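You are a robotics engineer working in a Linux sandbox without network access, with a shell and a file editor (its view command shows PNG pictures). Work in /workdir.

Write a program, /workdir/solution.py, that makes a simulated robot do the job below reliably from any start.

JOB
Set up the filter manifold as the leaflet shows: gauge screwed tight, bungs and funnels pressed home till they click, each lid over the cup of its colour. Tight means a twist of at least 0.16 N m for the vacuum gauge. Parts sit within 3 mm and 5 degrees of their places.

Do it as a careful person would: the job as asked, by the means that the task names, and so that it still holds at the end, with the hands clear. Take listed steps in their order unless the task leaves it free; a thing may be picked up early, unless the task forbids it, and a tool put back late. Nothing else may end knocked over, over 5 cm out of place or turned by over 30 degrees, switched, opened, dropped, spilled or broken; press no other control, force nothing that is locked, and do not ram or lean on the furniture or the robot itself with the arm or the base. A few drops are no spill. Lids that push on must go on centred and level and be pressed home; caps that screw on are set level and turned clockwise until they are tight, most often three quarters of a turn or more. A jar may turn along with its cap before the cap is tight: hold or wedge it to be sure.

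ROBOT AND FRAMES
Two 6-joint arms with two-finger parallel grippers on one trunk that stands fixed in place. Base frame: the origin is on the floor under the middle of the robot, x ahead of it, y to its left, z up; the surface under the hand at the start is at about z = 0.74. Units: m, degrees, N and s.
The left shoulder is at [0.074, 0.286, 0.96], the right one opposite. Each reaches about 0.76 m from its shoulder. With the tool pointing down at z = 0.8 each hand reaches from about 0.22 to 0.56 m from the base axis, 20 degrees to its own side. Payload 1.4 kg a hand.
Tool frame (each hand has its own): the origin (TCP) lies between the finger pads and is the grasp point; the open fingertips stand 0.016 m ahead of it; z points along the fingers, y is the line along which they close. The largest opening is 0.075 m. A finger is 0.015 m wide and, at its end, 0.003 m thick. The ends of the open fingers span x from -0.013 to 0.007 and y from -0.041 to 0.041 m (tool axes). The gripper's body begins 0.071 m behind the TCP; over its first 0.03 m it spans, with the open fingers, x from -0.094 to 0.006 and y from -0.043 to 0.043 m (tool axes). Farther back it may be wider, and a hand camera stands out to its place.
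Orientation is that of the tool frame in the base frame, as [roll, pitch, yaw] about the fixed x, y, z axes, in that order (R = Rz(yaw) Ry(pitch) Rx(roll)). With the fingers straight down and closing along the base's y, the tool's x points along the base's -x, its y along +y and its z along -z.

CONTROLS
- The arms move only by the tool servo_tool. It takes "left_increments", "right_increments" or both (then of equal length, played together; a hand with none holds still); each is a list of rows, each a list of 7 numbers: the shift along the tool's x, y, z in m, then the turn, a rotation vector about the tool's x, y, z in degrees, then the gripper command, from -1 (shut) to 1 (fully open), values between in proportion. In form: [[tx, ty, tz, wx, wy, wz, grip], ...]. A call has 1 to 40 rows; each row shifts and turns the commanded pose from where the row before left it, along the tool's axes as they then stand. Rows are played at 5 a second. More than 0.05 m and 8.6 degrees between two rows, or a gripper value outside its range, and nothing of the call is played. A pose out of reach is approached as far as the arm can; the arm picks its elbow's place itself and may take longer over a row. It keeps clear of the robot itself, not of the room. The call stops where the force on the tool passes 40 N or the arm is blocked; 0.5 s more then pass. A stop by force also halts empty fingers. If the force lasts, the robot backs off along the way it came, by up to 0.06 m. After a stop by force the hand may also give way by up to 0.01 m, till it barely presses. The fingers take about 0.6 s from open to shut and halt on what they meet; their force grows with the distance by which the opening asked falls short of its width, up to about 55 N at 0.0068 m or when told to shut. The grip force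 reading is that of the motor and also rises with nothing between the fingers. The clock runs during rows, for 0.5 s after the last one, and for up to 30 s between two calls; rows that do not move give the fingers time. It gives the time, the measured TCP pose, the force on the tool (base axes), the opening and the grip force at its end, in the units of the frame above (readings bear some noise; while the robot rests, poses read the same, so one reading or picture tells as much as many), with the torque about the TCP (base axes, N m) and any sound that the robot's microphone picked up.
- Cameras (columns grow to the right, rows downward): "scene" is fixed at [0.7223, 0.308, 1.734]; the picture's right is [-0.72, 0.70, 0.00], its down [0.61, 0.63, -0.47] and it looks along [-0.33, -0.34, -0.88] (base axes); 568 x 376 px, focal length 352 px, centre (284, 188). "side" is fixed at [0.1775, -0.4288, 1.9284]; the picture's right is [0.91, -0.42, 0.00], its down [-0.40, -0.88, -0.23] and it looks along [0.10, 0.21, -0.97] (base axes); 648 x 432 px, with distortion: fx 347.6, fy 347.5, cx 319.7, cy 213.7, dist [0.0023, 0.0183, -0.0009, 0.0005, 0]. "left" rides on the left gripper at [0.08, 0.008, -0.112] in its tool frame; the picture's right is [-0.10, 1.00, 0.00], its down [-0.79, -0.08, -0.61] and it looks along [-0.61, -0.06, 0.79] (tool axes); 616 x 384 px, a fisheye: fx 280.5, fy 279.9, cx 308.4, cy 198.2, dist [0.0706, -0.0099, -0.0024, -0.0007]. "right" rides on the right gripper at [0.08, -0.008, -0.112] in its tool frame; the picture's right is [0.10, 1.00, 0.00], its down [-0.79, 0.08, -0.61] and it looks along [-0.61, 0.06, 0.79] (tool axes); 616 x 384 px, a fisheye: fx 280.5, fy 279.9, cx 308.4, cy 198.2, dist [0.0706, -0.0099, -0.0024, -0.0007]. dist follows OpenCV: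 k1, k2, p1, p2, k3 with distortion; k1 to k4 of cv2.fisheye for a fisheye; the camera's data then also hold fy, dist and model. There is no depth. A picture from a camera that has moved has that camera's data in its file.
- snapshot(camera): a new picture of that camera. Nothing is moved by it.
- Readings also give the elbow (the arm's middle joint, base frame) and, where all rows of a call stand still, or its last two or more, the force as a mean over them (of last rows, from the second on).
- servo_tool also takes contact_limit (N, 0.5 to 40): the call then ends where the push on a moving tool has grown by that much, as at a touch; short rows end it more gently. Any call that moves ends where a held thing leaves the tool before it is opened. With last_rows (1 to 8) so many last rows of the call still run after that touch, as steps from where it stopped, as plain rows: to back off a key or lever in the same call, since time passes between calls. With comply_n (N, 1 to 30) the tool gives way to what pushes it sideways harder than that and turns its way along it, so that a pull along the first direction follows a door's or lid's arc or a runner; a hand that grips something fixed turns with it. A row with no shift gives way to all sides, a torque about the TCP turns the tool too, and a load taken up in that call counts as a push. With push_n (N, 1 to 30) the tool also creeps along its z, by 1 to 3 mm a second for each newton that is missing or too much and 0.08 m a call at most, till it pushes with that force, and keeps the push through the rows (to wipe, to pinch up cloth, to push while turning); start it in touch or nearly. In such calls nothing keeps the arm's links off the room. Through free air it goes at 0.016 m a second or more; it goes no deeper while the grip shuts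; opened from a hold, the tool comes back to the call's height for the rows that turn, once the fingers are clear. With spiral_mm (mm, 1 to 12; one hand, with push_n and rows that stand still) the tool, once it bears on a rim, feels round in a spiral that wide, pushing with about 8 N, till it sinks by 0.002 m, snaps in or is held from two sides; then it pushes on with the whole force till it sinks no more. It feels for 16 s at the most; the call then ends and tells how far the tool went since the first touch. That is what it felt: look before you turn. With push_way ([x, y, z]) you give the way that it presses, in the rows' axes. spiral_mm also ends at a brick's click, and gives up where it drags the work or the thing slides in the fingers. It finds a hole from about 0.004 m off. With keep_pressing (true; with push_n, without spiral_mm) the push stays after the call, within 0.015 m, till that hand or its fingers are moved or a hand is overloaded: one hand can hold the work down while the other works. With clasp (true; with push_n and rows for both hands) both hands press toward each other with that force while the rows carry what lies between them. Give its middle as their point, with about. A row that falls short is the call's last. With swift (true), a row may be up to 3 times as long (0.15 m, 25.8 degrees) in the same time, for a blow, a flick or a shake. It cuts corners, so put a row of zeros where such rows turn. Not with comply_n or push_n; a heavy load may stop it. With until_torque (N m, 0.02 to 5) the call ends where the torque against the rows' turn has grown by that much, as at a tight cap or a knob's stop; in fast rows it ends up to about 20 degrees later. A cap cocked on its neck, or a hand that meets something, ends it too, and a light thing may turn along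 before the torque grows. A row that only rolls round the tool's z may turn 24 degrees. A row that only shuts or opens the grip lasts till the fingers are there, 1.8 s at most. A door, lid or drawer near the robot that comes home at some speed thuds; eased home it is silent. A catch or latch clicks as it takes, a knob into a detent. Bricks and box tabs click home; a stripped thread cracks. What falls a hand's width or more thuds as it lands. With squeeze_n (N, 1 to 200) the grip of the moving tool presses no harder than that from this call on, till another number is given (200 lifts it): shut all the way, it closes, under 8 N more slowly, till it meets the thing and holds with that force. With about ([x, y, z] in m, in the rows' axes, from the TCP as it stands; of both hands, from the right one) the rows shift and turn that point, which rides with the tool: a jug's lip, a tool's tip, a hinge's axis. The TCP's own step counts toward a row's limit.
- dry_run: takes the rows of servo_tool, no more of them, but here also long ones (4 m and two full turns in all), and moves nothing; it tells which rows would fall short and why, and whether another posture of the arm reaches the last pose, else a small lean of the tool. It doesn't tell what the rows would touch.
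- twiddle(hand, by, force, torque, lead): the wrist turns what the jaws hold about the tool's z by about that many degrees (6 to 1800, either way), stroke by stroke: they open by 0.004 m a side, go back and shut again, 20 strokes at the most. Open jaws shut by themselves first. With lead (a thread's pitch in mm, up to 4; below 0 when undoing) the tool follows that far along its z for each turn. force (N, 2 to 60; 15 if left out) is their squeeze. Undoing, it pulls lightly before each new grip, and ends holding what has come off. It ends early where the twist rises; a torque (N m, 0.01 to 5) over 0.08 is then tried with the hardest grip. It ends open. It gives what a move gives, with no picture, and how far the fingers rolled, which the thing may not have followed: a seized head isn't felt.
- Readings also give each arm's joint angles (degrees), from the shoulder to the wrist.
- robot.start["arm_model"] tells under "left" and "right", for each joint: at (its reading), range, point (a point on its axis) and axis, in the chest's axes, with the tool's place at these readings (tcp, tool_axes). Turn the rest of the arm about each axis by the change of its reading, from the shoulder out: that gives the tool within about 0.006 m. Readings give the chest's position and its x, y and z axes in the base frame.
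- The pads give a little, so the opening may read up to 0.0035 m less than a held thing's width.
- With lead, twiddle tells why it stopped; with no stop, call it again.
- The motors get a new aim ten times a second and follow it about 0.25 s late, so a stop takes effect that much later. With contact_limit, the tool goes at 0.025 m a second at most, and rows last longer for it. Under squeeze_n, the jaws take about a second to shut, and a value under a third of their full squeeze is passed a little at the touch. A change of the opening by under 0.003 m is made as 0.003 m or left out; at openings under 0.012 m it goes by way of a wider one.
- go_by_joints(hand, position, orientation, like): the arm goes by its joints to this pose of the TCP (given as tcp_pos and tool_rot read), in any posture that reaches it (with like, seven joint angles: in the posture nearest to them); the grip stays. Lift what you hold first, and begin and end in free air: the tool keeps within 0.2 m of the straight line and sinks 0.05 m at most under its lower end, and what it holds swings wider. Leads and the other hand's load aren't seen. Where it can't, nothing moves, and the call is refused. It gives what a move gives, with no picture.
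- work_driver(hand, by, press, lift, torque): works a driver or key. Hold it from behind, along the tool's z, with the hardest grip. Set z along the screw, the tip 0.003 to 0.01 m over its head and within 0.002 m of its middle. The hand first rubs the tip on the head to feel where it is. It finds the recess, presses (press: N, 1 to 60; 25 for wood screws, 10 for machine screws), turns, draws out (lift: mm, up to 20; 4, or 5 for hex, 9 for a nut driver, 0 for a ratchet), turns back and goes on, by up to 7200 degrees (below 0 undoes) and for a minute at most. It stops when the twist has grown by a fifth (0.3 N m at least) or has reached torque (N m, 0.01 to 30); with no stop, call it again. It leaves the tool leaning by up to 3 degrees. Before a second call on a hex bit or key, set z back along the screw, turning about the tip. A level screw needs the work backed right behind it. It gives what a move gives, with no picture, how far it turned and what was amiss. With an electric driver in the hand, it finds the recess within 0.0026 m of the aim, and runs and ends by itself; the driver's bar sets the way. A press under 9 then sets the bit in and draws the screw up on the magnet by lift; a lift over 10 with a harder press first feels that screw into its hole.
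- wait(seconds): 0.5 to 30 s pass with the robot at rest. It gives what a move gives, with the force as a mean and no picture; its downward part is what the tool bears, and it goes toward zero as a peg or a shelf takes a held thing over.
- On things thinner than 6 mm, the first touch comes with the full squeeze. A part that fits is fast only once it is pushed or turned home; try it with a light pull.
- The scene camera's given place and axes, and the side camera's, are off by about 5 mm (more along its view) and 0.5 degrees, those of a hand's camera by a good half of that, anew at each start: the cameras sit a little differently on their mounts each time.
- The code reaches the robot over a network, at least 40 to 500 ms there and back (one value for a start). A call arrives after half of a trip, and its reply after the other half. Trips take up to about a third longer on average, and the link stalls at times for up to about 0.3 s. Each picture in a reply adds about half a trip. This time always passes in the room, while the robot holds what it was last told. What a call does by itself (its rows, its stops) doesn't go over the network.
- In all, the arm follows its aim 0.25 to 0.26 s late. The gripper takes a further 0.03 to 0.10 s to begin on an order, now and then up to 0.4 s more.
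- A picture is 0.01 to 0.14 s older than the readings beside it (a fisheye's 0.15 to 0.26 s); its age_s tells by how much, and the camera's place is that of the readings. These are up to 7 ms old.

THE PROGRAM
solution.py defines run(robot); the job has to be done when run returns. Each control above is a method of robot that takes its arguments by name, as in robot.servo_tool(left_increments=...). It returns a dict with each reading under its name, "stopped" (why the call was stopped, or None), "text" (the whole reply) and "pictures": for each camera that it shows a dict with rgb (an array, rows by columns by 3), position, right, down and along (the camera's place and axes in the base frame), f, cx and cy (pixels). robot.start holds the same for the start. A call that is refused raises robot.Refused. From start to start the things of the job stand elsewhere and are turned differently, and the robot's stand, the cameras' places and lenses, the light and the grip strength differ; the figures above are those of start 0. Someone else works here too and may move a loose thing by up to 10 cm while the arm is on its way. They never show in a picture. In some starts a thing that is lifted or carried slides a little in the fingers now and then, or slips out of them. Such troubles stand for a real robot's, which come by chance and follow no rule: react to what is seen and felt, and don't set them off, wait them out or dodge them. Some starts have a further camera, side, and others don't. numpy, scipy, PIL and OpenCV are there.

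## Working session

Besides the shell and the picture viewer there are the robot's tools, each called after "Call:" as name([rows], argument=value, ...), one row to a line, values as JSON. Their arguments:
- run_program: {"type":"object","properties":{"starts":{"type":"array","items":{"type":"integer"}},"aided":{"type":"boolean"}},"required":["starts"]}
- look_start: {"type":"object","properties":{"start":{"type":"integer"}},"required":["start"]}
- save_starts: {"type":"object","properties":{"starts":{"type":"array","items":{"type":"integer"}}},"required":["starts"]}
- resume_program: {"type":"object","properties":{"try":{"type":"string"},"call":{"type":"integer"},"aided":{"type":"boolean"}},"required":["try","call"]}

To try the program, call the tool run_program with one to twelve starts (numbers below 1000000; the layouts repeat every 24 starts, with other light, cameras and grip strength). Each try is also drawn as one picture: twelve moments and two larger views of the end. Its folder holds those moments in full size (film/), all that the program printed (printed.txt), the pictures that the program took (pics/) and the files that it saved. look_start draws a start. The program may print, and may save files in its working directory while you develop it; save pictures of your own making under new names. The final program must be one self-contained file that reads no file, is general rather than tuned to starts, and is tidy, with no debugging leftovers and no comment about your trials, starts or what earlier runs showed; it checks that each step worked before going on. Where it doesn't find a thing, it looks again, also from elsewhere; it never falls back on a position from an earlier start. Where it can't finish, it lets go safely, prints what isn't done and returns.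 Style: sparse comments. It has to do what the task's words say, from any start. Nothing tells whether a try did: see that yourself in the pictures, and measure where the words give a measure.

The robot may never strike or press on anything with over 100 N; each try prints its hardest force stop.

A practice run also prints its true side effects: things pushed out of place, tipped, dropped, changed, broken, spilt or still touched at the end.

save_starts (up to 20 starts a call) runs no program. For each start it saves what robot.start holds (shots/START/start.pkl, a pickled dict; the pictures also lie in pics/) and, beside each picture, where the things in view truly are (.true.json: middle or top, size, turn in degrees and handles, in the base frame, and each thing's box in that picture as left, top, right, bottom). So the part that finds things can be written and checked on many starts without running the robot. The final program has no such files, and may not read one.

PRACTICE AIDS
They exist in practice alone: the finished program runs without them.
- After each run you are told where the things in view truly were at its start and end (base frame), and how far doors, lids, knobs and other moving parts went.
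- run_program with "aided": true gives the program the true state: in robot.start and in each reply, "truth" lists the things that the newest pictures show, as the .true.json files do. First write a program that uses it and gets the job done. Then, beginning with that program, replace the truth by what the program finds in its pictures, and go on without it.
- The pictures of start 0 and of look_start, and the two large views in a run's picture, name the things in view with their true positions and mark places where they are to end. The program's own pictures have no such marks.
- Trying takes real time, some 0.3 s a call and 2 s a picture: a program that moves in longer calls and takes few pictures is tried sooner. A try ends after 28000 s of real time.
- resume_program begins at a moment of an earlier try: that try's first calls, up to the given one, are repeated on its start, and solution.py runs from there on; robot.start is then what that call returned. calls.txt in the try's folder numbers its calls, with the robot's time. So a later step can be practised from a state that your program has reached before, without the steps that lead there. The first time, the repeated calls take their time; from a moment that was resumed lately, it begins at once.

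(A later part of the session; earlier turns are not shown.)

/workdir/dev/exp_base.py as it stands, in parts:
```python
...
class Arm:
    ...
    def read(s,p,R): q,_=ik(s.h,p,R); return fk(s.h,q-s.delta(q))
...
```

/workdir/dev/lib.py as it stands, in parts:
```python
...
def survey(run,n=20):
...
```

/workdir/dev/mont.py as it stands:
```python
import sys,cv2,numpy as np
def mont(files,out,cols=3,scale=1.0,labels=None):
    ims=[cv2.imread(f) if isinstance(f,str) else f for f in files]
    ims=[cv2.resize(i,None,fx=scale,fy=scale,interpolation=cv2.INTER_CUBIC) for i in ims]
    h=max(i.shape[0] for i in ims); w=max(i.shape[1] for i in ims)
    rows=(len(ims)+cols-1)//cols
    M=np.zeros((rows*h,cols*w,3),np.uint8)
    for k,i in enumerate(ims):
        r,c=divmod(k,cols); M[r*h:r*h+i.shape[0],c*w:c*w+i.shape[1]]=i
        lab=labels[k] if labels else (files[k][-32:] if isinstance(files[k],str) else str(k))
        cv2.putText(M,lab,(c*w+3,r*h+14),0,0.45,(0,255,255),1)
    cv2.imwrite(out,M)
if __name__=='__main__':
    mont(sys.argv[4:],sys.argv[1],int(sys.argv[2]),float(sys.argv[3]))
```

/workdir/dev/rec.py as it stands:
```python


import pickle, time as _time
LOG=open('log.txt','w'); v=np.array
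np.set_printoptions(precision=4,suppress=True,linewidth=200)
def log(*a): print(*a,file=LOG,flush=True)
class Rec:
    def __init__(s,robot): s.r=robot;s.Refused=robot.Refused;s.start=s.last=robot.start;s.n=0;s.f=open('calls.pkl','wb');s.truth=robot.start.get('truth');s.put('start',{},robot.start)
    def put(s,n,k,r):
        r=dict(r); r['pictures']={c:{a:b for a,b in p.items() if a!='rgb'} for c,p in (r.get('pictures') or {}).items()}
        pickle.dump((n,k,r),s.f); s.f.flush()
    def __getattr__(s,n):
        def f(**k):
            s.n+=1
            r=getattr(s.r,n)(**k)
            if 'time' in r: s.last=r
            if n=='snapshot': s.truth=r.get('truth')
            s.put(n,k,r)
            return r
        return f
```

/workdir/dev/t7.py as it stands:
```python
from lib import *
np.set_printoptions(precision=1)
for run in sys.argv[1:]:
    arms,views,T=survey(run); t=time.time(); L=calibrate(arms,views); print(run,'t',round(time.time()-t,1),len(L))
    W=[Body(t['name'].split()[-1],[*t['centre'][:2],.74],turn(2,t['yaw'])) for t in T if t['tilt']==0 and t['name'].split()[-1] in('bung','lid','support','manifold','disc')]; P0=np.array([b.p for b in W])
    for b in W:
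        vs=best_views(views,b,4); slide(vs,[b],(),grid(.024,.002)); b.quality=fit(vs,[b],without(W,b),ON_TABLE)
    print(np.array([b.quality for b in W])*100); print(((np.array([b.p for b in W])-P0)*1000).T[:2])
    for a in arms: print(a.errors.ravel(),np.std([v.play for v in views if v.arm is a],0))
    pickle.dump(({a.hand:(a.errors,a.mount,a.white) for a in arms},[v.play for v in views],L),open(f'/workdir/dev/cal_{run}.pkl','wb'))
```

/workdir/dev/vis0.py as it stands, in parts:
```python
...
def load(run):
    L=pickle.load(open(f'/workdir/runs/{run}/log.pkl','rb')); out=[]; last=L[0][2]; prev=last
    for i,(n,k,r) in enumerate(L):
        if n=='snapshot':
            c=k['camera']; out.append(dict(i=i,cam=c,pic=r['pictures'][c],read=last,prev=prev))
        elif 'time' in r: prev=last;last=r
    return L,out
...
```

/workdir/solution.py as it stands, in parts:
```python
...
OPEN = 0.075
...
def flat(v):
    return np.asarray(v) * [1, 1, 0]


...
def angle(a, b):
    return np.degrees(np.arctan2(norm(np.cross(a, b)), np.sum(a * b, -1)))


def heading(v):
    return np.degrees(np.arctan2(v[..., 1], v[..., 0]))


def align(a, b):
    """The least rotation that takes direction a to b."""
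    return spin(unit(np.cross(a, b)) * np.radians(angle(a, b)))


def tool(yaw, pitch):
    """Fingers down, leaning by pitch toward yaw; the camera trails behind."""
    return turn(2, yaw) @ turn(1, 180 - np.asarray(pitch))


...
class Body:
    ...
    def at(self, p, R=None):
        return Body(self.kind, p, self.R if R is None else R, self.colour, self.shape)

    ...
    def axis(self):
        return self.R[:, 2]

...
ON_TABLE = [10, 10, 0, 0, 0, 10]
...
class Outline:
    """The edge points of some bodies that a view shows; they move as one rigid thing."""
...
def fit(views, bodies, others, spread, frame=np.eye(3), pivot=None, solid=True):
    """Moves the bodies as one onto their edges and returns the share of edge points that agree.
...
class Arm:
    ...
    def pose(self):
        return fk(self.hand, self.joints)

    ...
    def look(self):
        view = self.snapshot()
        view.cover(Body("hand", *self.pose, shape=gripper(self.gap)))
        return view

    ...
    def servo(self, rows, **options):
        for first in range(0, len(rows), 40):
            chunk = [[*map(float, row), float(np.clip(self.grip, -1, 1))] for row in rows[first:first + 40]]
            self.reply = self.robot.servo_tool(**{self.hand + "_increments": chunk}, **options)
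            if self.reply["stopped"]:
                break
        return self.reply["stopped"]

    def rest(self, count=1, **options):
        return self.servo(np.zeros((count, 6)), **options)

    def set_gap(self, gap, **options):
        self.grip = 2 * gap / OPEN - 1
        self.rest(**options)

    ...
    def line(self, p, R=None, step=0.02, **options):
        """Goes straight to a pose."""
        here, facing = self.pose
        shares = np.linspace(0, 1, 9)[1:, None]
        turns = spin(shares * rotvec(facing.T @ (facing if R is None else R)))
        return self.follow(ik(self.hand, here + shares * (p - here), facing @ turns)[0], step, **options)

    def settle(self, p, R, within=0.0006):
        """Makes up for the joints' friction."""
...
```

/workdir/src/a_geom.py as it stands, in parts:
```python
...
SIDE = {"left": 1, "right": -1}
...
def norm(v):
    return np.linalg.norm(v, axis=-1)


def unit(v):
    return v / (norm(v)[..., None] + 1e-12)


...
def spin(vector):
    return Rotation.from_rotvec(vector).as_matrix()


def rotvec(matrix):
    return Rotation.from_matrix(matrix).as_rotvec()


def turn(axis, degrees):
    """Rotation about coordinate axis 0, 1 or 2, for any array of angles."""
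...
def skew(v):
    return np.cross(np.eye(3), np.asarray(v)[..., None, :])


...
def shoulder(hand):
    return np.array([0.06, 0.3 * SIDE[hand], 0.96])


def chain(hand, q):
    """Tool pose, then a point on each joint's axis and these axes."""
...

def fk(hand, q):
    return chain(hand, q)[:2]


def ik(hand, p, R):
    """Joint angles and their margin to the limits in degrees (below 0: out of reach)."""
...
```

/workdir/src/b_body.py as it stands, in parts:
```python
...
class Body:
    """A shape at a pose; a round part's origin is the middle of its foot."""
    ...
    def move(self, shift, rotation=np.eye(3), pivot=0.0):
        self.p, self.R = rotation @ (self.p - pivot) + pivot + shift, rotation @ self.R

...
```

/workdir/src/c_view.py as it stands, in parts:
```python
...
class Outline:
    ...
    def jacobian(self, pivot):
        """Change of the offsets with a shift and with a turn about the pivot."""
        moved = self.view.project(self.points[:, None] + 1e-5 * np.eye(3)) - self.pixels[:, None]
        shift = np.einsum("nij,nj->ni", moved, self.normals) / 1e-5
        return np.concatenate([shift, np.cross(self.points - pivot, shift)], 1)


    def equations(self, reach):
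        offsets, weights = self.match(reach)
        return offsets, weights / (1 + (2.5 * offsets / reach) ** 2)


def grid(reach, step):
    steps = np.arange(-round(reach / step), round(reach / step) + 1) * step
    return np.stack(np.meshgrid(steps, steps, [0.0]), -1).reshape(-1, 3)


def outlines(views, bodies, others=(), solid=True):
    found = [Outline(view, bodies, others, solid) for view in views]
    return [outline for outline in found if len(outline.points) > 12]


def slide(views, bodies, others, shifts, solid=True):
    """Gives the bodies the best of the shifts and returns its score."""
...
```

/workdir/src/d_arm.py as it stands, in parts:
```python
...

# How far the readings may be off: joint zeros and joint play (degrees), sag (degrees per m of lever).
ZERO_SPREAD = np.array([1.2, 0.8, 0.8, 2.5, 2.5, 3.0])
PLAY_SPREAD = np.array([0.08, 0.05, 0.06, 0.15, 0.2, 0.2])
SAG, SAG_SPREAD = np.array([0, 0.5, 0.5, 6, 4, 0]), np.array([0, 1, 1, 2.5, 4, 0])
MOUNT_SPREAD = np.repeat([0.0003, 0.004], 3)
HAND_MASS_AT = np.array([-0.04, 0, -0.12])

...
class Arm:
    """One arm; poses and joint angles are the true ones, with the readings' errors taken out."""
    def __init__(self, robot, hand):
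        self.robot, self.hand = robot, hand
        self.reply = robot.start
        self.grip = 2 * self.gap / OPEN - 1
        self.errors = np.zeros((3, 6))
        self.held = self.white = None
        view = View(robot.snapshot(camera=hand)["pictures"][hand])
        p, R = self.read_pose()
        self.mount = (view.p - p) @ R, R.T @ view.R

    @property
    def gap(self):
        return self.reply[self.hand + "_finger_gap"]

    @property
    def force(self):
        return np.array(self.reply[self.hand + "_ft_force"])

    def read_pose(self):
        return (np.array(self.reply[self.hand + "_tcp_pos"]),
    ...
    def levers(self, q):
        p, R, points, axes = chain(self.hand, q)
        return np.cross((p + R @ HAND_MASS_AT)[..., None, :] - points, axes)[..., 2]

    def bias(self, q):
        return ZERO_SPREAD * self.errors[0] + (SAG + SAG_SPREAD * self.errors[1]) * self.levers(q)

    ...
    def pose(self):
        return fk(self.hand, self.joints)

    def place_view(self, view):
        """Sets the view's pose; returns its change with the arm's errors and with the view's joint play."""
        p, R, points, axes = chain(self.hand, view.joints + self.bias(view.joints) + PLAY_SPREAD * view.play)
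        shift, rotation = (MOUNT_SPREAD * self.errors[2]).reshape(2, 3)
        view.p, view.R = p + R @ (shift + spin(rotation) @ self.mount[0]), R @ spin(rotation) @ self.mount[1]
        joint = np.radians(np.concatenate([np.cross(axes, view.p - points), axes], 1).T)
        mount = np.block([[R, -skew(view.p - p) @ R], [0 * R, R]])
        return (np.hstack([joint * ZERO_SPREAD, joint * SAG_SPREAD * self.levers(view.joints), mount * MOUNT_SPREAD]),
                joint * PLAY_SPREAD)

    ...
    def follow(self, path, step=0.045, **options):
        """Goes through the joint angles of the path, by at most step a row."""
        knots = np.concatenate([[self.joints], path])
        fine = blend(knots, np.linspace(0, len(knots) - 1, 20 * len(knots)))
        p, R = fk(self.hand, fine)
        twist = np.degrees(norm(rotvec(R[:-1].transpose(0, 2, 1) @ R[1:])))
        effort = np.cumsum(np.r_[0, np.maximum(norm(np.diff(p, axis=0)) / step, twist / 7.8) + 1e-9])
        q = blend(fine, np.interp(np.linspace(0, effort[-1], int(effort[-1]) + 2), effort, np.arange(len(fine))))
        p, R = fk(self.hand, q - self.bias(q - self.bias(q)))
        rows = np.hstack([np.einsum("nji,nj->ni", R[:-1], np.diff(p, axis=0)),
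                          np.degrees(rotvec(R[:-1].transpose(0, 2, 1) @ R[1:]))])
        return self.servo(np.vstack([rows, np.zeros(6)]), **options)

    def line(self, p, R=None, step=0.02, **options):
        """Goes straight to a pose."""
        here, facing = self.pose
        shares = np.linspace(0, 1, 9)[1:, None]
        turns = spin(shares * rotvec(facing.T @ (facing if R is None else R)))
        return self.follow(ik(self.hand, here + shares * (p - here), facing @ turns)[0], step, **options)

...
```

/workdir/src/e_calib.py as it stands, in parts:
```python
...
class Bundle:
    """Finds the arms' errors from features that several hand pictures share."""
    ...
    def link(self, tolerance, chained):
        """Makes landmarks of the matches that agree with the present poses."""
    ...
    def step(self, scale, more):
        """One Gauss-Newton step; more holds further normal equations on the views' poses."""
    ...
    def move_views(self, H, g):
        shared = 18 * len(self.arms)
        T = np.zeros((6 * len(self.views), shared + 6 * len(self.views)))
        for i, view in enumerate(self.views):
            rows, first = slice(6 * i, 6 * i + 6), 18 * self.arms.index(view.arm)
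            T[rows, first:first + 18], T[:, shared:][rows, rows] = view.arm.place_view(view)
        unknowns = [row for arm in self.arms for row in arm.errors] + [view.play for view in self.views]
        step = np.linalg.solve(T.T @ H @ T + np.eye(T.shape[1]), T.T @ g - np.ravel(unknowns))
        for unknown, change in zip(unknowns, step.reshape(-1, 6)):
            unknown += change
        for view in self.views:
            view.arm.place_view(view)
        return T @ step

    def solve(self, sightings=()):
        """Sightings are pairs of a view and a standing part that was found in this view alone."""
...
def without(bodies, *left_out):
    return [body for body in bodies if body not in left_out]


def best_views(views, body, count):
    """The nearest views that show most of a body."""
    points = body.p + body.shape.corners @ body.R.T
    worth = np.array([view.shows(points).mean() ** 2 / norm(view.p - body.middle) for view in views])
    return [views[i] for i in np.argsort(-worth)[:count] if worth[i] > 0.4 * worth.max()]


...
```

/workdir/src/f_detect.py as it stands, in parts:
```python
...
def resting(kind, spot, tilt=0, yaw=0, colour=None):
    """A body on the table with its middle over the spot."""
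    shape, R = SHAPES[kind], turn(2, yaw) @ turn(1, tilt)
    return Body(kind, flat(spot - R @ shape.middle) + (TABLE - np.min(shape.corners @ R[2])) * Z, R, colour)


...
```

View /workdir/view/m1.png

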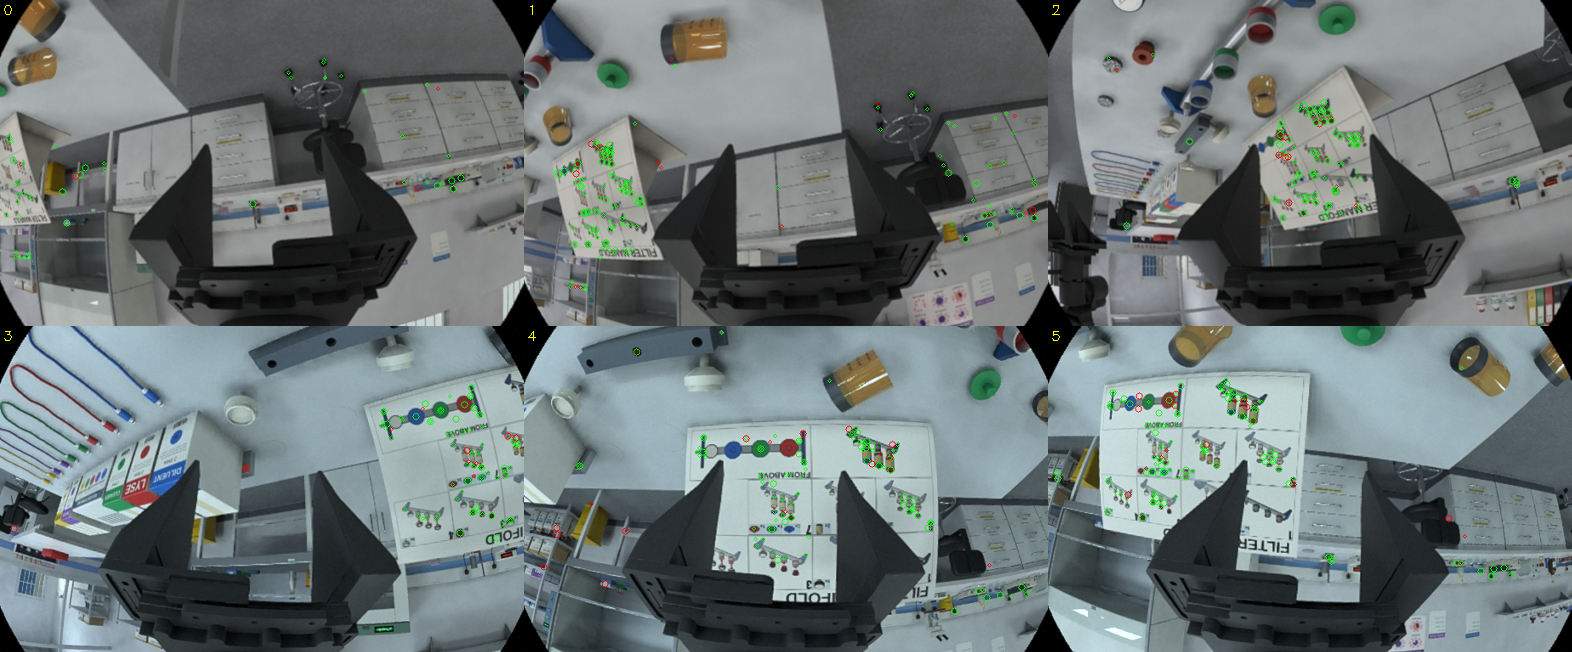

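```bash
cd /workdir; export OMP_NUM_THREADS=1 OPENBLAS_NUM_THREADS=1; cat > dev/t11.py <<'E'
from lib import *
np.set_printoptions(precision=1)
def free_views(self,H,g):
    n=len(self.views); d=np.linalg.solve(H+np.diag(np.tile([1/.02]*3+[1/.05]*3,n)**2),g)
    self.H=H
    for v,e in zip(self.views,d.reshape(-1,6)): v.p=v.p+e[:3]; v.R=spin(e[3:])@v.R
    return d
for run in sys.argv[1:]:
    arms,views,T=survey(run); cal,play,L=pickle.load(open(f'/workdir/dev/cal_{run}.pkl','rb'))
    for a in arms: a.errors,_,a.white=cal[a.hand]
    for v,p in zip(views,play): v.play=p; v.arm.place_view(v)
    W=[Body(t['name'].split()[-1],[*t['centre'][:2],.74],turn(2,t['yaw'])) for t in T if t['tilt']==0 and t['name'].split()[-1] in('bung','lid','support','manifold','disc')]; P0=np.array([b.p for b in W])
    for b in W[1:]:
        vs=best_views(views,b,4); slide(vs,[b],(),grid(.036,.002)); b.quality=fit(vs,[b],without(W,b),ON_TABLE)
    P=np.array([b.p for b in W])[1:]; R=Rotation.align_vectors(P0[1:]-P0[1:].mean(0),P-P.mean(0))[0].as_matrix()
    for v in views: v.p=R@(v.p-P.mean(0))+P0[1:].mean(0); v.R=R@v.R
    for b,p in zip(W,P0): b.p=p.copy()
    B=Bundle(arms,views); B.move_views=free_views.__get__(B); B.link(.008,True); size=120
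    for reach in (4,3,3,2,2,2,1.5,1.5,1.5,1.5):
        H,g=np.zeros((size,size)),np.zeros(size)
        for b,p in zip(W,P0):
            N=np.diag(np.r_[np.zeros(size),1e7,1e7,1,0]); N[size:size+2,-1]=1e7*(p-b.p)[:2]
            for o in outlines([v for v in views if norm(v.p-b.p)<.7],[b],without(W,b)):
                off,w=o.equations(reach); J=np.c_[-o.jacobian(o.view.p),o.jacobian(b.middle)[:,[0,1,5]],off]; i=np.r_[6*views.index(o.view)+np.arange(6),size+np.arange(4)]; N[np.ix_(i,i)]+=(J.T*w)@J
            b.N=N.copy(); N-=N[:,size:-1]@np.linalg.solve(N[size:-1,size:-1],N[size:-1]); H+=N[:size,:size]; g+=N[:size,-1]
        before=[(v.p,v.R) for v in views]; B.step(.003,(H,g)); d=np.ravel([np.r_[v.p-p,rotvec(v.R@R.T)] for v,(p,R) in zip(views,before)])
        for b in W: e=np.linalg.solve(b.N[size:-1,size:-1],b.N[size:-1,-1]-b.N[size:-1,:size]@d); b.move([e[0],e[1],0],spin(Z*e[2]),b.middle)
    C=np.linalg.inv(B.H+np.eye(120)*10)
    pickle.dump(([(v.arm.hand,v.joints,v.p,v.R,v.arm.mount) for v in views],C),open(f'/workdir/dev/true_{run}.pkl','wb'))
E
python3 dev/t11.py 009_start{0,1,4,14,21}; cat > dev/t12.py <<'E'
from lib import *
from scipy.optimize import least_squares
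np.set_printoptions(precision=1)
for run in sys.argv[1:]:
    D,C=pickle.load(open(f'/workdir/dev/true_{run}.pkl','rb')); sd=np.sqrt(np.diag(C)).reshape(-1,6)
    for h in SIDE:
        I=[i for i,d in enumerate(D) if d[0]==h]; a=Arm.__new__(Arm); a.hand=h
        def res(x,k,raw=False):
            out=[]
            for i in I:
                _,q,cp,cR,m=D[i]; p,R=fk(h,q+x[:6]*ZERO_SPREAD+(SAG+x[6:12]*SAG_SPREAD)*a.levers(q)); G=spin(np.radians(x[15:18])*k[1]*[1,1,0]); p=G@(p-shoulder(h))+shoulder(h)+x[12:15]*.01*k[0]; R=G@R@spin(x[18:21]*.004)
                e=np.r_[p+R@m[0]-cp,rotvec(R@m[1]@cR.T)]; out.append(e*np.repeat([1e3,57],3) if raw else e/np.hypot(sd[i],[.0007]*3+[.003]*3))
            return np.array(out) if raw else np.r_[np.ravel(out),x]
        S=[least_squares(res,np.zeros(21),args=(k,)) for k in((0,0),(1,0),(0,1),(1,1))]; x=S[-1].x
        print(run[4:],h,[round(2*s.cost) for s in S],'q',x[:6]*ZERO_SPREAD,'sag',x[7:11],'base mm',x[12:15]*10,'tilt',x[15:17])
E
python3 dev/t12.py 009_start{0,1,4,14,21}
```

```text
start0 left [176, 49, 151, 25] q [-0.3  0.5 -0.2  1.  -0.2 -6. ] sag [-0.  -0.  -0.3  0. ] base mm [ 5.1 -5.1  0.9] tilt [ 0.2 -0.6]
start0 right [242, 49, 175, 21] q [ 0.7  0.5 -0.5 -0.7  2.8 -1.7] sag [-0.1 -0.3 -0.2  0. ] base mm [-4.3  5.  -0.4] tilt [ 0.1 -0.6]
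start1 left [412, 201, 159, 27] q [-0.8  1.   0.2 -1.8 -2.8 -0.6] sag [ 0.1 -0.2 -0.5 -0.1] base mm [-5.5  3.9  0.4] tilt [ 0.1 -1.5]
start1 right [371, 80, 229, 25] q [ 0.6  0.4  0.  -1.9  1.7 -0.6] sag [ 0.4 -0.2 -0.   0.1] base mm [-7.2  1.   1.1] tilt [-0.  -0.8]
start4 left [280, 166, 91, 36] q [ 0.2  1.1 -0.2 -1.3  0.8  2.4] sag [-0.1 -0.3 -0.7  0.1] base mm [-4.7  0.9  1.4] tilt [ 0.3 -1.3]
start4 right [92, 34, 62, 21] q [-0.3  0.   0.6 -1.8 -0.9  1.5] sag [ 0.4  0.2  0.1 -0. ] base mm [-3.4 -1.2  3.4] tilt [-0.1 -0.4]
start14 left [184, 128, 117, 30] q [ 0.5  0.7 -0.   1.4  2.1  3.1] sag [ 0.2 -0.  -0.4 -0.1] base mm [ 6.9 -0.4 -1.9] tilt [ 0.2 -1.3]
start14 right [215, 54, 211, 25] q [-0.2  0.5 -0.3  1.6 -0.7  1. ] sag [ 0.1 -0.  -0.1  0.1] base mm [ 6.8 -1.2 -1.2] tilt [ 0.  -0.6]
start21 left [1064, 176, 852, 118] q [-0.  -0.  -2.4 -0.7  1.1 -1.6] sag [ 1.1 -0.8 -0.5  0.8] base mm [-16.7  -0.2  -3.3] tilt [-0.1 -1. ]
start21 right [698, 82, 680, 68] q [-0.3 -0.  -1.2  4.5 -2.1 -3. ] sag [ 0.  -0.4  0.3  0.1] base mm [ 13.6  -2.2 -10. ] tilt [-0.1 -0.4]
```

```bash
cd /workdir; export OMP_NUM_THREADS=1 OPENBLAS_NUM_THREADS=1; cat > dev/t13.py <<'E'
from lib import *
np.set_printoptions(precision=1)
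# linear model comparison by marginal likelihood
data=[]
for run in sys.argv[1:]:
    D,C=pickle.load(open(f'/workdir/dev/true_{run}.pkl','rb')); cal=pickle.load(open(f'/workdir/dev/cal_{run}.pkl','rb'))[0]; y=[];F={}
    for i,(h,q,cp,cR,m) in enumerate(D):
        a=Arm.__new__(Arm); a.hand=h; q0=cal[h][0][0]*ZERO_SPREAD*[0,0,0,1,1,1]; p,R,P,A=chain(h,q+q0); c=p+R@m[0]
        rot=lambda ax,pt:np.radians(np.r_[np.cross(ax,c-pt),ax]); tr=lambda d:np.r_[d*.001,0,0,0]
        J=[rot(A[k],P[k]) for k in range(6)]; y.append(np.r_[cp-c,rotvec(cR@(R@m[1]).T)]+q0@J); lev=a.levers(q)
        f=dict(z0=J[:1],z12=J[1:3],zw=J[3:],sag12=[J[k]*lev[k] for k in(1,2)],sagw=[J[k]*lev[k] for k in(3,4)],bxy=[tr(X),tr(Y)],bz=[tr(Z)],tx=[rot(X,P[0])],ty=[rot(Y,P[0])],
          links=[tr(unit(P[2]-P[1])),tr(unit(P[3]-P[2])),tr(unit(P[4]-P[3]))],lat=[tr(A[1])],twist=[rot(unit(P[k+1]-P[k]),P[k]) for k in range(4)],mt=[tr(e) for e in R.T],mr=[rot(e,p) for e in R.T],
          gain=[J[k]*(q[k]-[0,30,70,60,90,0][k])/100 for k in range(6)])
        for k,cols in f.items():
            M=F.setdefault(k,np.zeros((120,2,len(cols)))); M[6*i:6*i+6,int(h=='left')]=np.array(cols).T
        for k in range(6): F.setdefault('play%d'%k,np.zeros((120,20)))[6*i:6*i+6,i]=J[k]
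    data.append((np.ravel(y),C,{k:M.reshape(120,-1)@M.reshape(120,-1).T for k,M in F.items()}))
from scipy.optimize import minimize
keys=list(F)
def nll(x,data,show=False):
    t=0
    for y,C,K in data:
        S=C*np.exp(2*x[-1])+sum(K[k]*np.exp(2*s) for k,s in zip(keys,x)); c=y@np.linalg.solve(S,y); t+=c+np.linalg.slogdet(S)[1]; show and print(round(c),end=' ')
    return t
for d in (data[:-1],data[-1:]):
    r=minimize(nll,np.full(len(keys)+1,-.5),args=(d,),method='L-BFGS-B',bounds=[(-5,4)]*(len(keys)+1)); nll(r.x,data,True); print({k:round(float(np.exp(s)),2) for k,s in zip(keys+['C'],r.x)})
E
python3 dev/t13.py 009_start{0,1,4,14,21}
```

```text
100 110 129 140 409 {'z0': 0.51, 'z12': 0.52, 'zw': 2.02, 'sag12': 0.83, 'sagw': 4.57, 'bxy': 4.44, 'bz': 1.5, 'tx': 0.12, 'ty': 1.04, 'links': 0.03, 'lat': 0.47, 'twist': 0.05, 'mt': 0.41, 'mr': 0.14, 'gain': 0.06, 'play0': 0.09, 'play1': 0.05, 'play2': 0.03, 'play3': 0.08, 'play4': 0.06, 'play5': 0.06, 'C': 1.05}
76 99 76 82 120 {'z0': 0.01, 'z12': 0.02, 'zw': 2.6, 'sag12': 1.1, 'sagw': 8.16, 'bxy': 10.62, 'bz': 5.2, 'tx': 0.02, 'ty': 0.69, 'links': 0.34, 'lat': 1.18, 'twist': 0.15, 'mt': 3.87, 'mr': 0.19, 'gain': 0.01, 'play0': 0.12, 'play1': 0.06, 'play2': 0.01, 'play3': 0.14, 'play4': 0.13, 'play5': 0.08, 'C': 1.73}
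```

```bash
cd /workdir; export OMP_NUM_THREADS=1 OPENBLAS_NUM_THREADS=1; python3 - <<'E'
s=open('src/d_arm.py').read()
s=s.replace("""# How far the readings may be off: joint zeros and joint play (degrees), sag (degrees per m of lever).
ZERO_SPREAD = np.array([1.2, 0.8, 0.8, 2.5, 2.5, 3.0])
PLAY_SPREAD = np.array([0.08, 0.05, 0.06, 0.15, 0.2, 0.2])
SAG, SAG_SPREAD = np.array([0, 0.5, 0.5, 6, 4, 0]), np.array([0, 1, 1, 2.5, 4, 0])
MOUNT_SPREAD = np.repeat([0.0003, 0.004], 3)
""","""# How far the readings may be off: joint zeros and play (degrees), sag (degrees per m of lever),
# and the seats of the camera and of the shoulder (m, radians).
ZERO_SPREAD = np.array([0.6, 0.6, 0.6, 2.5, 2.5, 2.5])
PLAY_SPREAD = np.array([0.1, 0.05, 0.05, 0.12, 0.12, 0.12])
SAG, SAG_SPREAD = np.array([0, 0.5, 0.5, 5, 4, 0]), np.array([0, 0.8, 0.8, 2.5, 3, 0])
MOUNT_SPREAD = np.repeat([0.0003, 0.003], 3)
BASE_SPREAD = np.array([0.008, 0.005, 0.003, 0.005, 0.017, 0])
""")
s=s.replace("self.errors = np.zeros((3, 6))","self.errors = np.zeros((4, 6))")
s=s.replace('''    @property
    def joints(self):''','''    def base(self):
        shift, rotation = (BASE_SPREAD * self.errors[3]).reshape(2, 3)
        R = spin(rotation)
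        return shoulder(self.hand) + shift - R @ shoulder(self.hand), R

    def chain(self, q):
        shift, B = self.base()
        p, R, points, axes = chain(self.hand, q)
        return p @ B.T + shift, B @ R, points @ B.T + shift, axes @ B.T

    def fk(self, q):
        return self.chain(q)[:2]

    def ik(self, p, R):
        shift, B = self.base()
        return ik(self.hand, (p - shift) @ B, B.T @ R)

    @property
    def joints(self):''')
s=s.replace("return fk(self.hand, self.joints)","return self.fk(self.joints)").replace("chain(self.hand, view.joints + self","self.chain(view.joints + self").replace("p, R = fk(self.hand, fine)","p, R = self.fk(fine)").replace("self.follow(ik(self.hand, here","self.follow(self.ik(here")
s=s.replace('''        return (np.hstack([joint * ZERO_SPREAD, joint * SAG_SPREAD * self.levers(view.joints), mount * MOUNT_SPREAD]),
                joint * PLAY_SPREAD)''','''        base = np.block([[np.eye(3), -skew(view.p - points[0])], [0 * R, np.eye(3)]])
        sag = joint * SAG_SPREAD * self.levers(view.joints)
        return np.hstack([joint * ZERO_SPREAD, sag, mount * MOUNT_SPREAD, base * BASE_SPREAD]), joint * PLAY_SPREAD''')
s=s.replace("p, R = fk(self.hand, q - self.bias(q - self.bias(q)))","p, R, _, _ = chain(self.hand, q - self.bias(q - self.bias(q)))")
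open('src/d_arm.py','w').write(s)
s=open('src/a_geom.py').read().replace('''def fk(hand, q):
    return chain(hand, q)[:2]


''',''); open('src/a_geom.py','w').write(s)
s=open('src/e_calib.py').read().replace("shared = 18 * len(self.arms)","each = self.arms[0].errors.size\n        shared = each * len(self.arms)").replace("18 * self.arms.index","each * self.arms.index").replace("first + 18]","first + each]"); open('src/e_calib.py','w').write(s)
E
python3 dev/t7.py 009_start{0,1,4,14,21}
```

```text
009_start0 t 11.6 224
[72.9 64.2 70.9 86.  68.4 67.1 79.7 61.8 71.3 86.8 93.6 94.4 92.2]
[[-1.6 -4.5 -2.7 -0.4 -4.  -1.9 -0.5 -4.6 -3.4 -0.3 -0.2  1.  -1.5]
 [-1.8 -0.4 -3.1 -0.4 -0.3 -3.2 -1.2 -1.7 -2.5 -0.8 -1.8 -0.5 -1.3]]
[ 0.2  0.8 -0.1  0.4 -0.  -2.4  0.  -0.1  0.   0.   0.1  0.  -0.1  0.6  0.1  1.5 -0.1 -0.1  0.8 -0.8  0.   0.2 -0.7  0. ] [0.5 0.3 0.2 0.4 0.4 0.3]
[ 0.8  1.2 -0.8 -0.3  1.1 -0.6  0.  -0.  -0.4  0.1 -0.   0.  -0.5  0.1 -0.1 -0.  -0.8 -0.1 -0.8  0.8 -0.1  0.7 -0.8  0. ] [0.5 0.3 0.2 0.4 0.3 0.3]
009_start1 t 11.0 246
[73.7 65.3 75.8 85.6 69.3 68.7 81.5 65.6 72.3 81.5 91.  92.7 90.6]
[[  5.3   4.5   3.9   5.5  -0.2   1.7   6.6   1.8   4.7   9.7   6.5   8.6   7.5]
 [ -6.7  -5.7  -6.2  -4.9  -7.4 -10.6  -7.8  -5.1  -8.3  -8.9  -4.2  -6.7  -5.6]]
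[-0.4  1.4  0.2 -0.6 -1.1 -0.2  0.   0.3 -0.2 -0.6 -0.   0.  -0.4  0.8  0.1  0.5  0.  -0.3  0.6  0.2 -0.8  0.1 -1.8  0. ] [0.7 0.3 0.2 0.5 0.4 0.3]
[ 0.   1.  -0.2 -0.7  0.7 -0.2  0.   0.5 -0.3 -0.2 -0.   0.  -0.9  0.2  0.1  0.2  0.1 -0.1 -0.6 -0.2 -0.1 -0.2 -1.2  0. ] [0.7 0.4 0.2 0.5 0.5 0.4]
009_start4 t 10.2 237
[79.1 69.7 81.9 80.4 78.7 80.  74.4 73.7 86.6 89.  87.9 88.5]
[[4.5 5.7 5.3 3.3 5.1 4.2 5.5 5.  3.4 2.3 2.9 2.6]
 [1.5 1.7 1.6 0.8 2.2 1.4 3.  2.4 1.9 1.8 1.2 1.4]]
[ 0.1  1.3  0.  -0.5  0.3  0.9  0.   0.4 -0.3 -0.3  0.1  0.  -0.2  0.3 -0.1  0.6  0.5 -0.2 -0.1  0.1 -0.6  0.1 -1.5  0. ] [0.5 0.6 0.3 0.4 0.7 0.4]
[-0.   0.3 -0.2 -0.5 -0.3  0.6  0.   0.3  0.1 -0.1  0.   0.  -0.9  0.4  0.2  1.  -0.9 -0.1  0.1 -0.1  0.4 -0.4 -0.4  0. ] [0.5 0.4 0.3 0.5 0.5 0.4]
009_start14 t 10.3 243
[76.5 63.5 69.3 86.9 63.2 80.2 78.8 69.5 81.1 79.8 91.3 92.2 92.2]
[[-5.9 -5.3 -4.4 -7.7 -5.6 -4.4 -8.6 -3.7 -3.9 -8.  -7.4 -8.5 -6.9]
 [ 2.2  2.4  1.   2.8  3.4  2.8  3.5  1.5  1.6  3.3  3.1  3.8  3.1]]
[ 0.5  1.5 -0.2  0.7  0.8  1.3  0.   0.2 -0.2 -0.2  0.   0.  -0.5  0.4  0.   0.6 -0.1 -0.3 -0.1  0.2 -0.5  0.1 -1.3  0. ] [0.7 0.3 0.3 0.4 0.5 0.5]
[ 0.4  0.5 -0.2  0.6 -0.2  0.4  0.   0.4  0.1  0.3  0.1  0.  -0.4  0.6  0.   0.1 -0.6 -0.2  0.1 -0.2  0.2  0.3 -0.5  0. ] [0.6 0.4 0.3 0.5 0.3 0.5]
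009_start21 t 11.1 205
[62.3 68.5 78.7 82.  79.2 76.4 67.7 81.9 74.4 92.8 78.9 87.8]
[[ 2.1  1.2  0.8  2.4  0.9  3.3  1.1  0.8  3.5  2.   3.   4.7]
 [-1.5 -1.9 -0.5  0.6 -3.5 -1.3 -3.8 -1.8  0.5 -1.4  0.7  0.7]]
[ 0.5 -0.3 -2.5 -0.7  0.4 -0.6  0.   1.5 -0.7  0.4  0.6  0.   2.2  1.4 -0.6  0.3  1.6 -0.6 -1.7  0.4 -0.2 -0.6 -1.2  0. ] [1.1 0.4 0.4 0.9 1.  0.5]
[-0.8  0.7 -1.1  1.4 -0.8 -1.2  0.  -0.2 -0.3  1.1  0.1  0.   0.2  0.5  0.  -0.1 -0.7 -0.3  1.7 -0.4 -1.5 -0.2 -0.6  0. ] [1.1 0.4 0.5 1.1 0.9 0.8]
```

```bash
cd /workdir; cat > dev/exp_base.py <<'E'
def rep(a,tag):
    r=a.reply;h=a.hand;p,R=a.pose
    t=[l for l in r['text'].splitlines() if not l.startswith(('left','right_','right joints','chest','time'))]
    log(a.robot.n,tag,'t',r['time'],'p',(p*1000).round(1),'yaw %.0f pitch %.1f'%(heading(R[:,1])-90,angle(R[:,2],-Z)),'F',r[h+'_ft_force'],'M',r[h+'_moment'],'gap',r[h+'_finger_gap'],r[h+'_grasp_force'],' | '.join(t))
def truth(a,name):
    T=[t for t in a.robot.truth or [] if name in t['name']]
    if T: t=min(T,key=lambda t:norm(t['centre']-a.pose[0])); log('    truth',t['name'],t['centre'],t['yaw'],t['tilt'])
def show(view,bodies,tag,others=()):
    im=cv2.resize(view.rgb[...,::-1],None,fx=2,fy=2,interpolation=cv2.INTER_CUBIC)
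    for b in bodies:
        for u in Outline(view,[b],without(bodies,b)).pixels: cv2.circle(im,tuple(((u*2+.5)*16).round().astype(int).tolist()),14,(255,0,255),-1,cv2.LINE_AA,4)
    cv2.imwrite('fit_%03d_%s.png'%(view.arm.robot.n,tag),im[20:560,300:940])
def go(a,p,R):
    q,m=a.ik(v(p),R); assert m>0,(p,q); a.follow([q])
def park(a): go(a,[.25,.52*SIDE[a.hand],1.0],tool(45*SIDE[a.hand],0))
def begin(robot,cal='009_start0'):
    rb=Rec(robot); arms=[Arm(rb,h) for h in SIDE]; C=pickle.load(open(f'/workdir/dev/cal_{cal}.pkl','rb'))[0]
    for a in arms: a.errors,a.mount,a.white=C[a.hand]
    return rb,*arms
def inhand(a,view):
    p,R=a.pose; b=a.held.at(p+R@a.held.p,R@a.held.R); q=fit([view],[b],(),[2,.5,2,1,3,1],R,p); a.held=b.at((b.p-p)@R,R.T@b.R)
    log('    inhand',(a.held.p*1000).round(1),'phi %.1f side %.1f q %.2f'%(np.degrees(np.arctan2(-a.held.axis[0],-a.held.axis[2])),57*a.held.axis[1],q)); return b
def pick(a,b,R,h,d,sq,gap=.075):
    tcp=lambda:b.p+b.axis*h-R[:,2]*d
    a.grip=2*gap/OPEN-1; go(a,flat(tcp())+.93*Z,R); a.line(tcp()+.05*Z+.01*R[:,0]*0)
    for dz in (.025,0):
        w=a.look(); slide([w],[b],(),grid(.014,.001)); q=fit([w],[b],(),[5,5,1,0,0,10]); log('    seen',(b.middle*1000).round(1),round(q,2)); a.line(tcp()+dz*Z,R,.012)
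    a.settle(tcp(),R); rep(a,'at'); a.set_gap(0,squeeze_n=sq); rep(a,'shut'); p,R2=a.pose; a.held=b.at((b.p-p)@R2*[1,0,1],R2.T@b.R)
    inhand(a,a.look()); a.line(flat(p)+.93*Z); w=a.look(); show(w,[inhand(a,w)],'held'); truth(a,b.kind)
def aim(a,W,x,z,yaw,phi,lifts=(.02,.008,.004)):
    """foot of the held part over local x of the manifold, entrance at height z"""
    M=W[0]
    def target(dz):
        R=tool(yaw,phi); R=align(R@a.held.axis,Z)@R; return M.p+M.R@[x/1e3,0,z+dz]-R@a.held.p,R
    p,R=target(lifts[0]); go(a,flat(p)+max(.93,p[2]+.02)*Z,R); a.line(p,R)
    for dz in lifts[1:]+lifts[-1:]:
        w=a.look(); b=inhand(a,w); slide([w],W,[b],grid(.008,.001)); q=fit([w],W,[b],[3,3,1.5,.15,.15,1],pivot=M.p+M.R@[x/1e3,0,z]); log('    off',((b.p-M.p-M.R@[x/1e3,0,z])*1000).round(1),'M',(M.p*1000).round(1),round(q,2))
        a.settle(*target(dz))
    show(w,W+[b],'aim'); rep(a,'aimed')
def leave(a,name):
    a.set_gap(min(.075,a.gap+.012)); a.line(a.pose[0]+.04*Z); a.look(); truth(a,name); truth(a,'manifold'); a.line(flat(a.pose[0])+max(.93,a.pose[0][2])*Z)
E
cat > dev/e1.py <<'E'
def run(robot):
    rb,l,r=begin(robot); park(l); W=[Body('manifold',[.489,-.293,.74],turn(2,-90))]
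    pick(r,resting('gauge',v([.345,-.579,0])),tool(-45,0),.027,.002,30)
    aim(r,W,124.5,.07,100,0)
    z=r.pose[0]
    for k in range(1,9):
        r.line(z-k*.002*Z,tool(100,0)); rep(r,'down')
        if r.pose[0][2]-(z[2]-k*.002)>.002: break
    r.rest(10,push_n=6,spiral_mm=3); rep(r,'spiral'); inhand(r,r.look())
    for k in range(4):
        r.servo([[0,0,0,0,0,8]]*6,push_n=4,until_torque=.3); rep(r,'turn'); r.look(); truth(r,'manifold')
    p=r.pose[0]; r.line(p+.003*Z,step=.002); rep(r,'pull');r.line(p+.006*Z,step=.002); rep(r,'pull'); r.rest(10,push_n=4); rep(r,'back')
    for i in range(2):
        r.reply=rb.twiddle(hand='right',by=720,force=20,torque=.25,lead=1.3); rep(r,'twiddle'); r.look(); truth(r,'manifold')
    leave(r,'x'); r.grip=1; go(r,[.43,-.42,.88],tool(0,45)); r.line(v([.43,-.42,.83])); show(r.look(),W,'side'); r.line(v([.43,-.42,.93]))
    pick(r,resting('bung',v([.367,-.242,0])),tool(0,0),.022,.008,40,.06)
    aim(r,W,49.5,.08,0,0); z=r.pose[0]
    for k in range(1,14):
        r.line(z-k*.002*Z,tool(0,0)); rep(r,'down')
        if r.pose[0][2]-(z[2]-k*.002)>.002: break
    r.look(); truth(r,'bung')
    for f in (5,10,15,20,28): r.rest(6,push_n=f); rep(r,'push%d'%f); inhand(r,r.look()); truth(r,'bung')
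    leave(r,'bung'); M=W[0]; W.append(Body('bung',M.p+M.R@[.0495,0,.064],M.R))
    pick(r,resting('support',v([.296,-.707,0])),tool(-60,15),.043,.002,25)
    aim(r,W,49.5,.092,0,15); z,R=r.pose
    for k in range(1,14):
        r.line(z-k*.003*Z,R); rep(r,'down')
        if r.pose[0][2]-(z[2]-k*.003)>.002: break
    r.look(); truth(r,'support')
    for f in (5,15): r.rest(6,push_n=f,push_way=(-R[2]).tolist()); rep(r,'push%d'%f); inhand(r,r.look()); truth(r,'support')
    leave(r,'support')
E
cat src/*.py dev/rec.py dev/exp_base.py dev/e1.py > solution.py
```

```text
(no output)
```

Call:
run_program(starts=[0], aided=true)

```text
start 0: the program ran to its end; ended at 254 s after 162 calls; force stops 0; side effects: none; picture: runs/010_start0/film.png
truly, at the start (base frame, m): vacuum manifold middle [0.49, -0.291, 0.78], turned -90.0 degrees; filter support middle [0.44, -0.663, 0.768], turned 84.0 degrees; porous disc middle [0.669, -0.508, 0.745], turned -21.0 degrees; red funnel lid middle [0.27, -0.094, 0.754], turned 87.0 degrees; filter support middle [0.3, -0.707, 0.768], turned 155.0 degrees; porous disc middle [0.622, -0.39, 0.745], turned -45.0 degrees; green funnel lid middle [0.487, 0.159, 0.754], turned -76.0 degrees; filter support middle [0.596, -0.589, 0.768], turned 72.0 degrees; porous disc middle [0.399, -0.651, 0.745], turned 163.0 degrees; blue funnel lid middle [0.334, 0.107, 0.754], turned 166.0 degrees; rubber bung middle [0.564, -0.012, 0.754], turned -9.0 degrees; filter funnel middle [0.617, -0.285, 0.768], turned 69.0 degrees; rubber bung middle [0.286, 0.2, 0.754], turned -140.0 degrees; filter funnel middle [0.73, 0.115, 0.768], turned -15.0 degrees; rubber bung middle [0.368, -0.242, 0.754], turned -176.0 degrees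; filter funnel middle [0.607, -0.169, 0.768], turned -127.0 degrees
truly, at the end (base frame, m): vacuum manifold middle [0.49, -0.291, 0.78], turned -90.0 degrees; filter support middle [0.44, -0.663, 0.768], turned 84.0 degrees; porous disc middle [0.669, -0.508, 0.745], turned -21.0 degrees; red funnel lid middle [0.27, -0.094, 0.754], turned 87.0 degrees; filter support middle [0.49, -0.341, 0.836], turned -145.0 degrees; porous disc middle [0.622, -0.39, 0.745], turned -45.0 degrees; green funnel lid middle [0.487, 0.159, 0.754], turned -76.0 degrees; filter support middle [0.596, -0.589, 0.768], turned 72.0 degrees; porous disc middle [0.399, -0.651, 0.745], turned 163.0 degrees; blue funnel lid middle [0.334, 0.107, 0.754], turned 166.0 degrees; rubber bung middle [0.564, -0.012, 0.754], turned -9.0 degrees; filter funnel middle [0.617, -0.285, 0.768], turned 69.0 degrees; rubber bung middle [0.286, 0.2, 0.754], turned -140.0 degrees; filter funnel middle [0.73, 0.115, 0.768], turned -15.0 degrees; rubber bung middle [0.49, -0.34, 0.818], turned -175.0 degrees; filter funnel middle [0.607, -0.169, 0.768], turned -127.0 degrees
```

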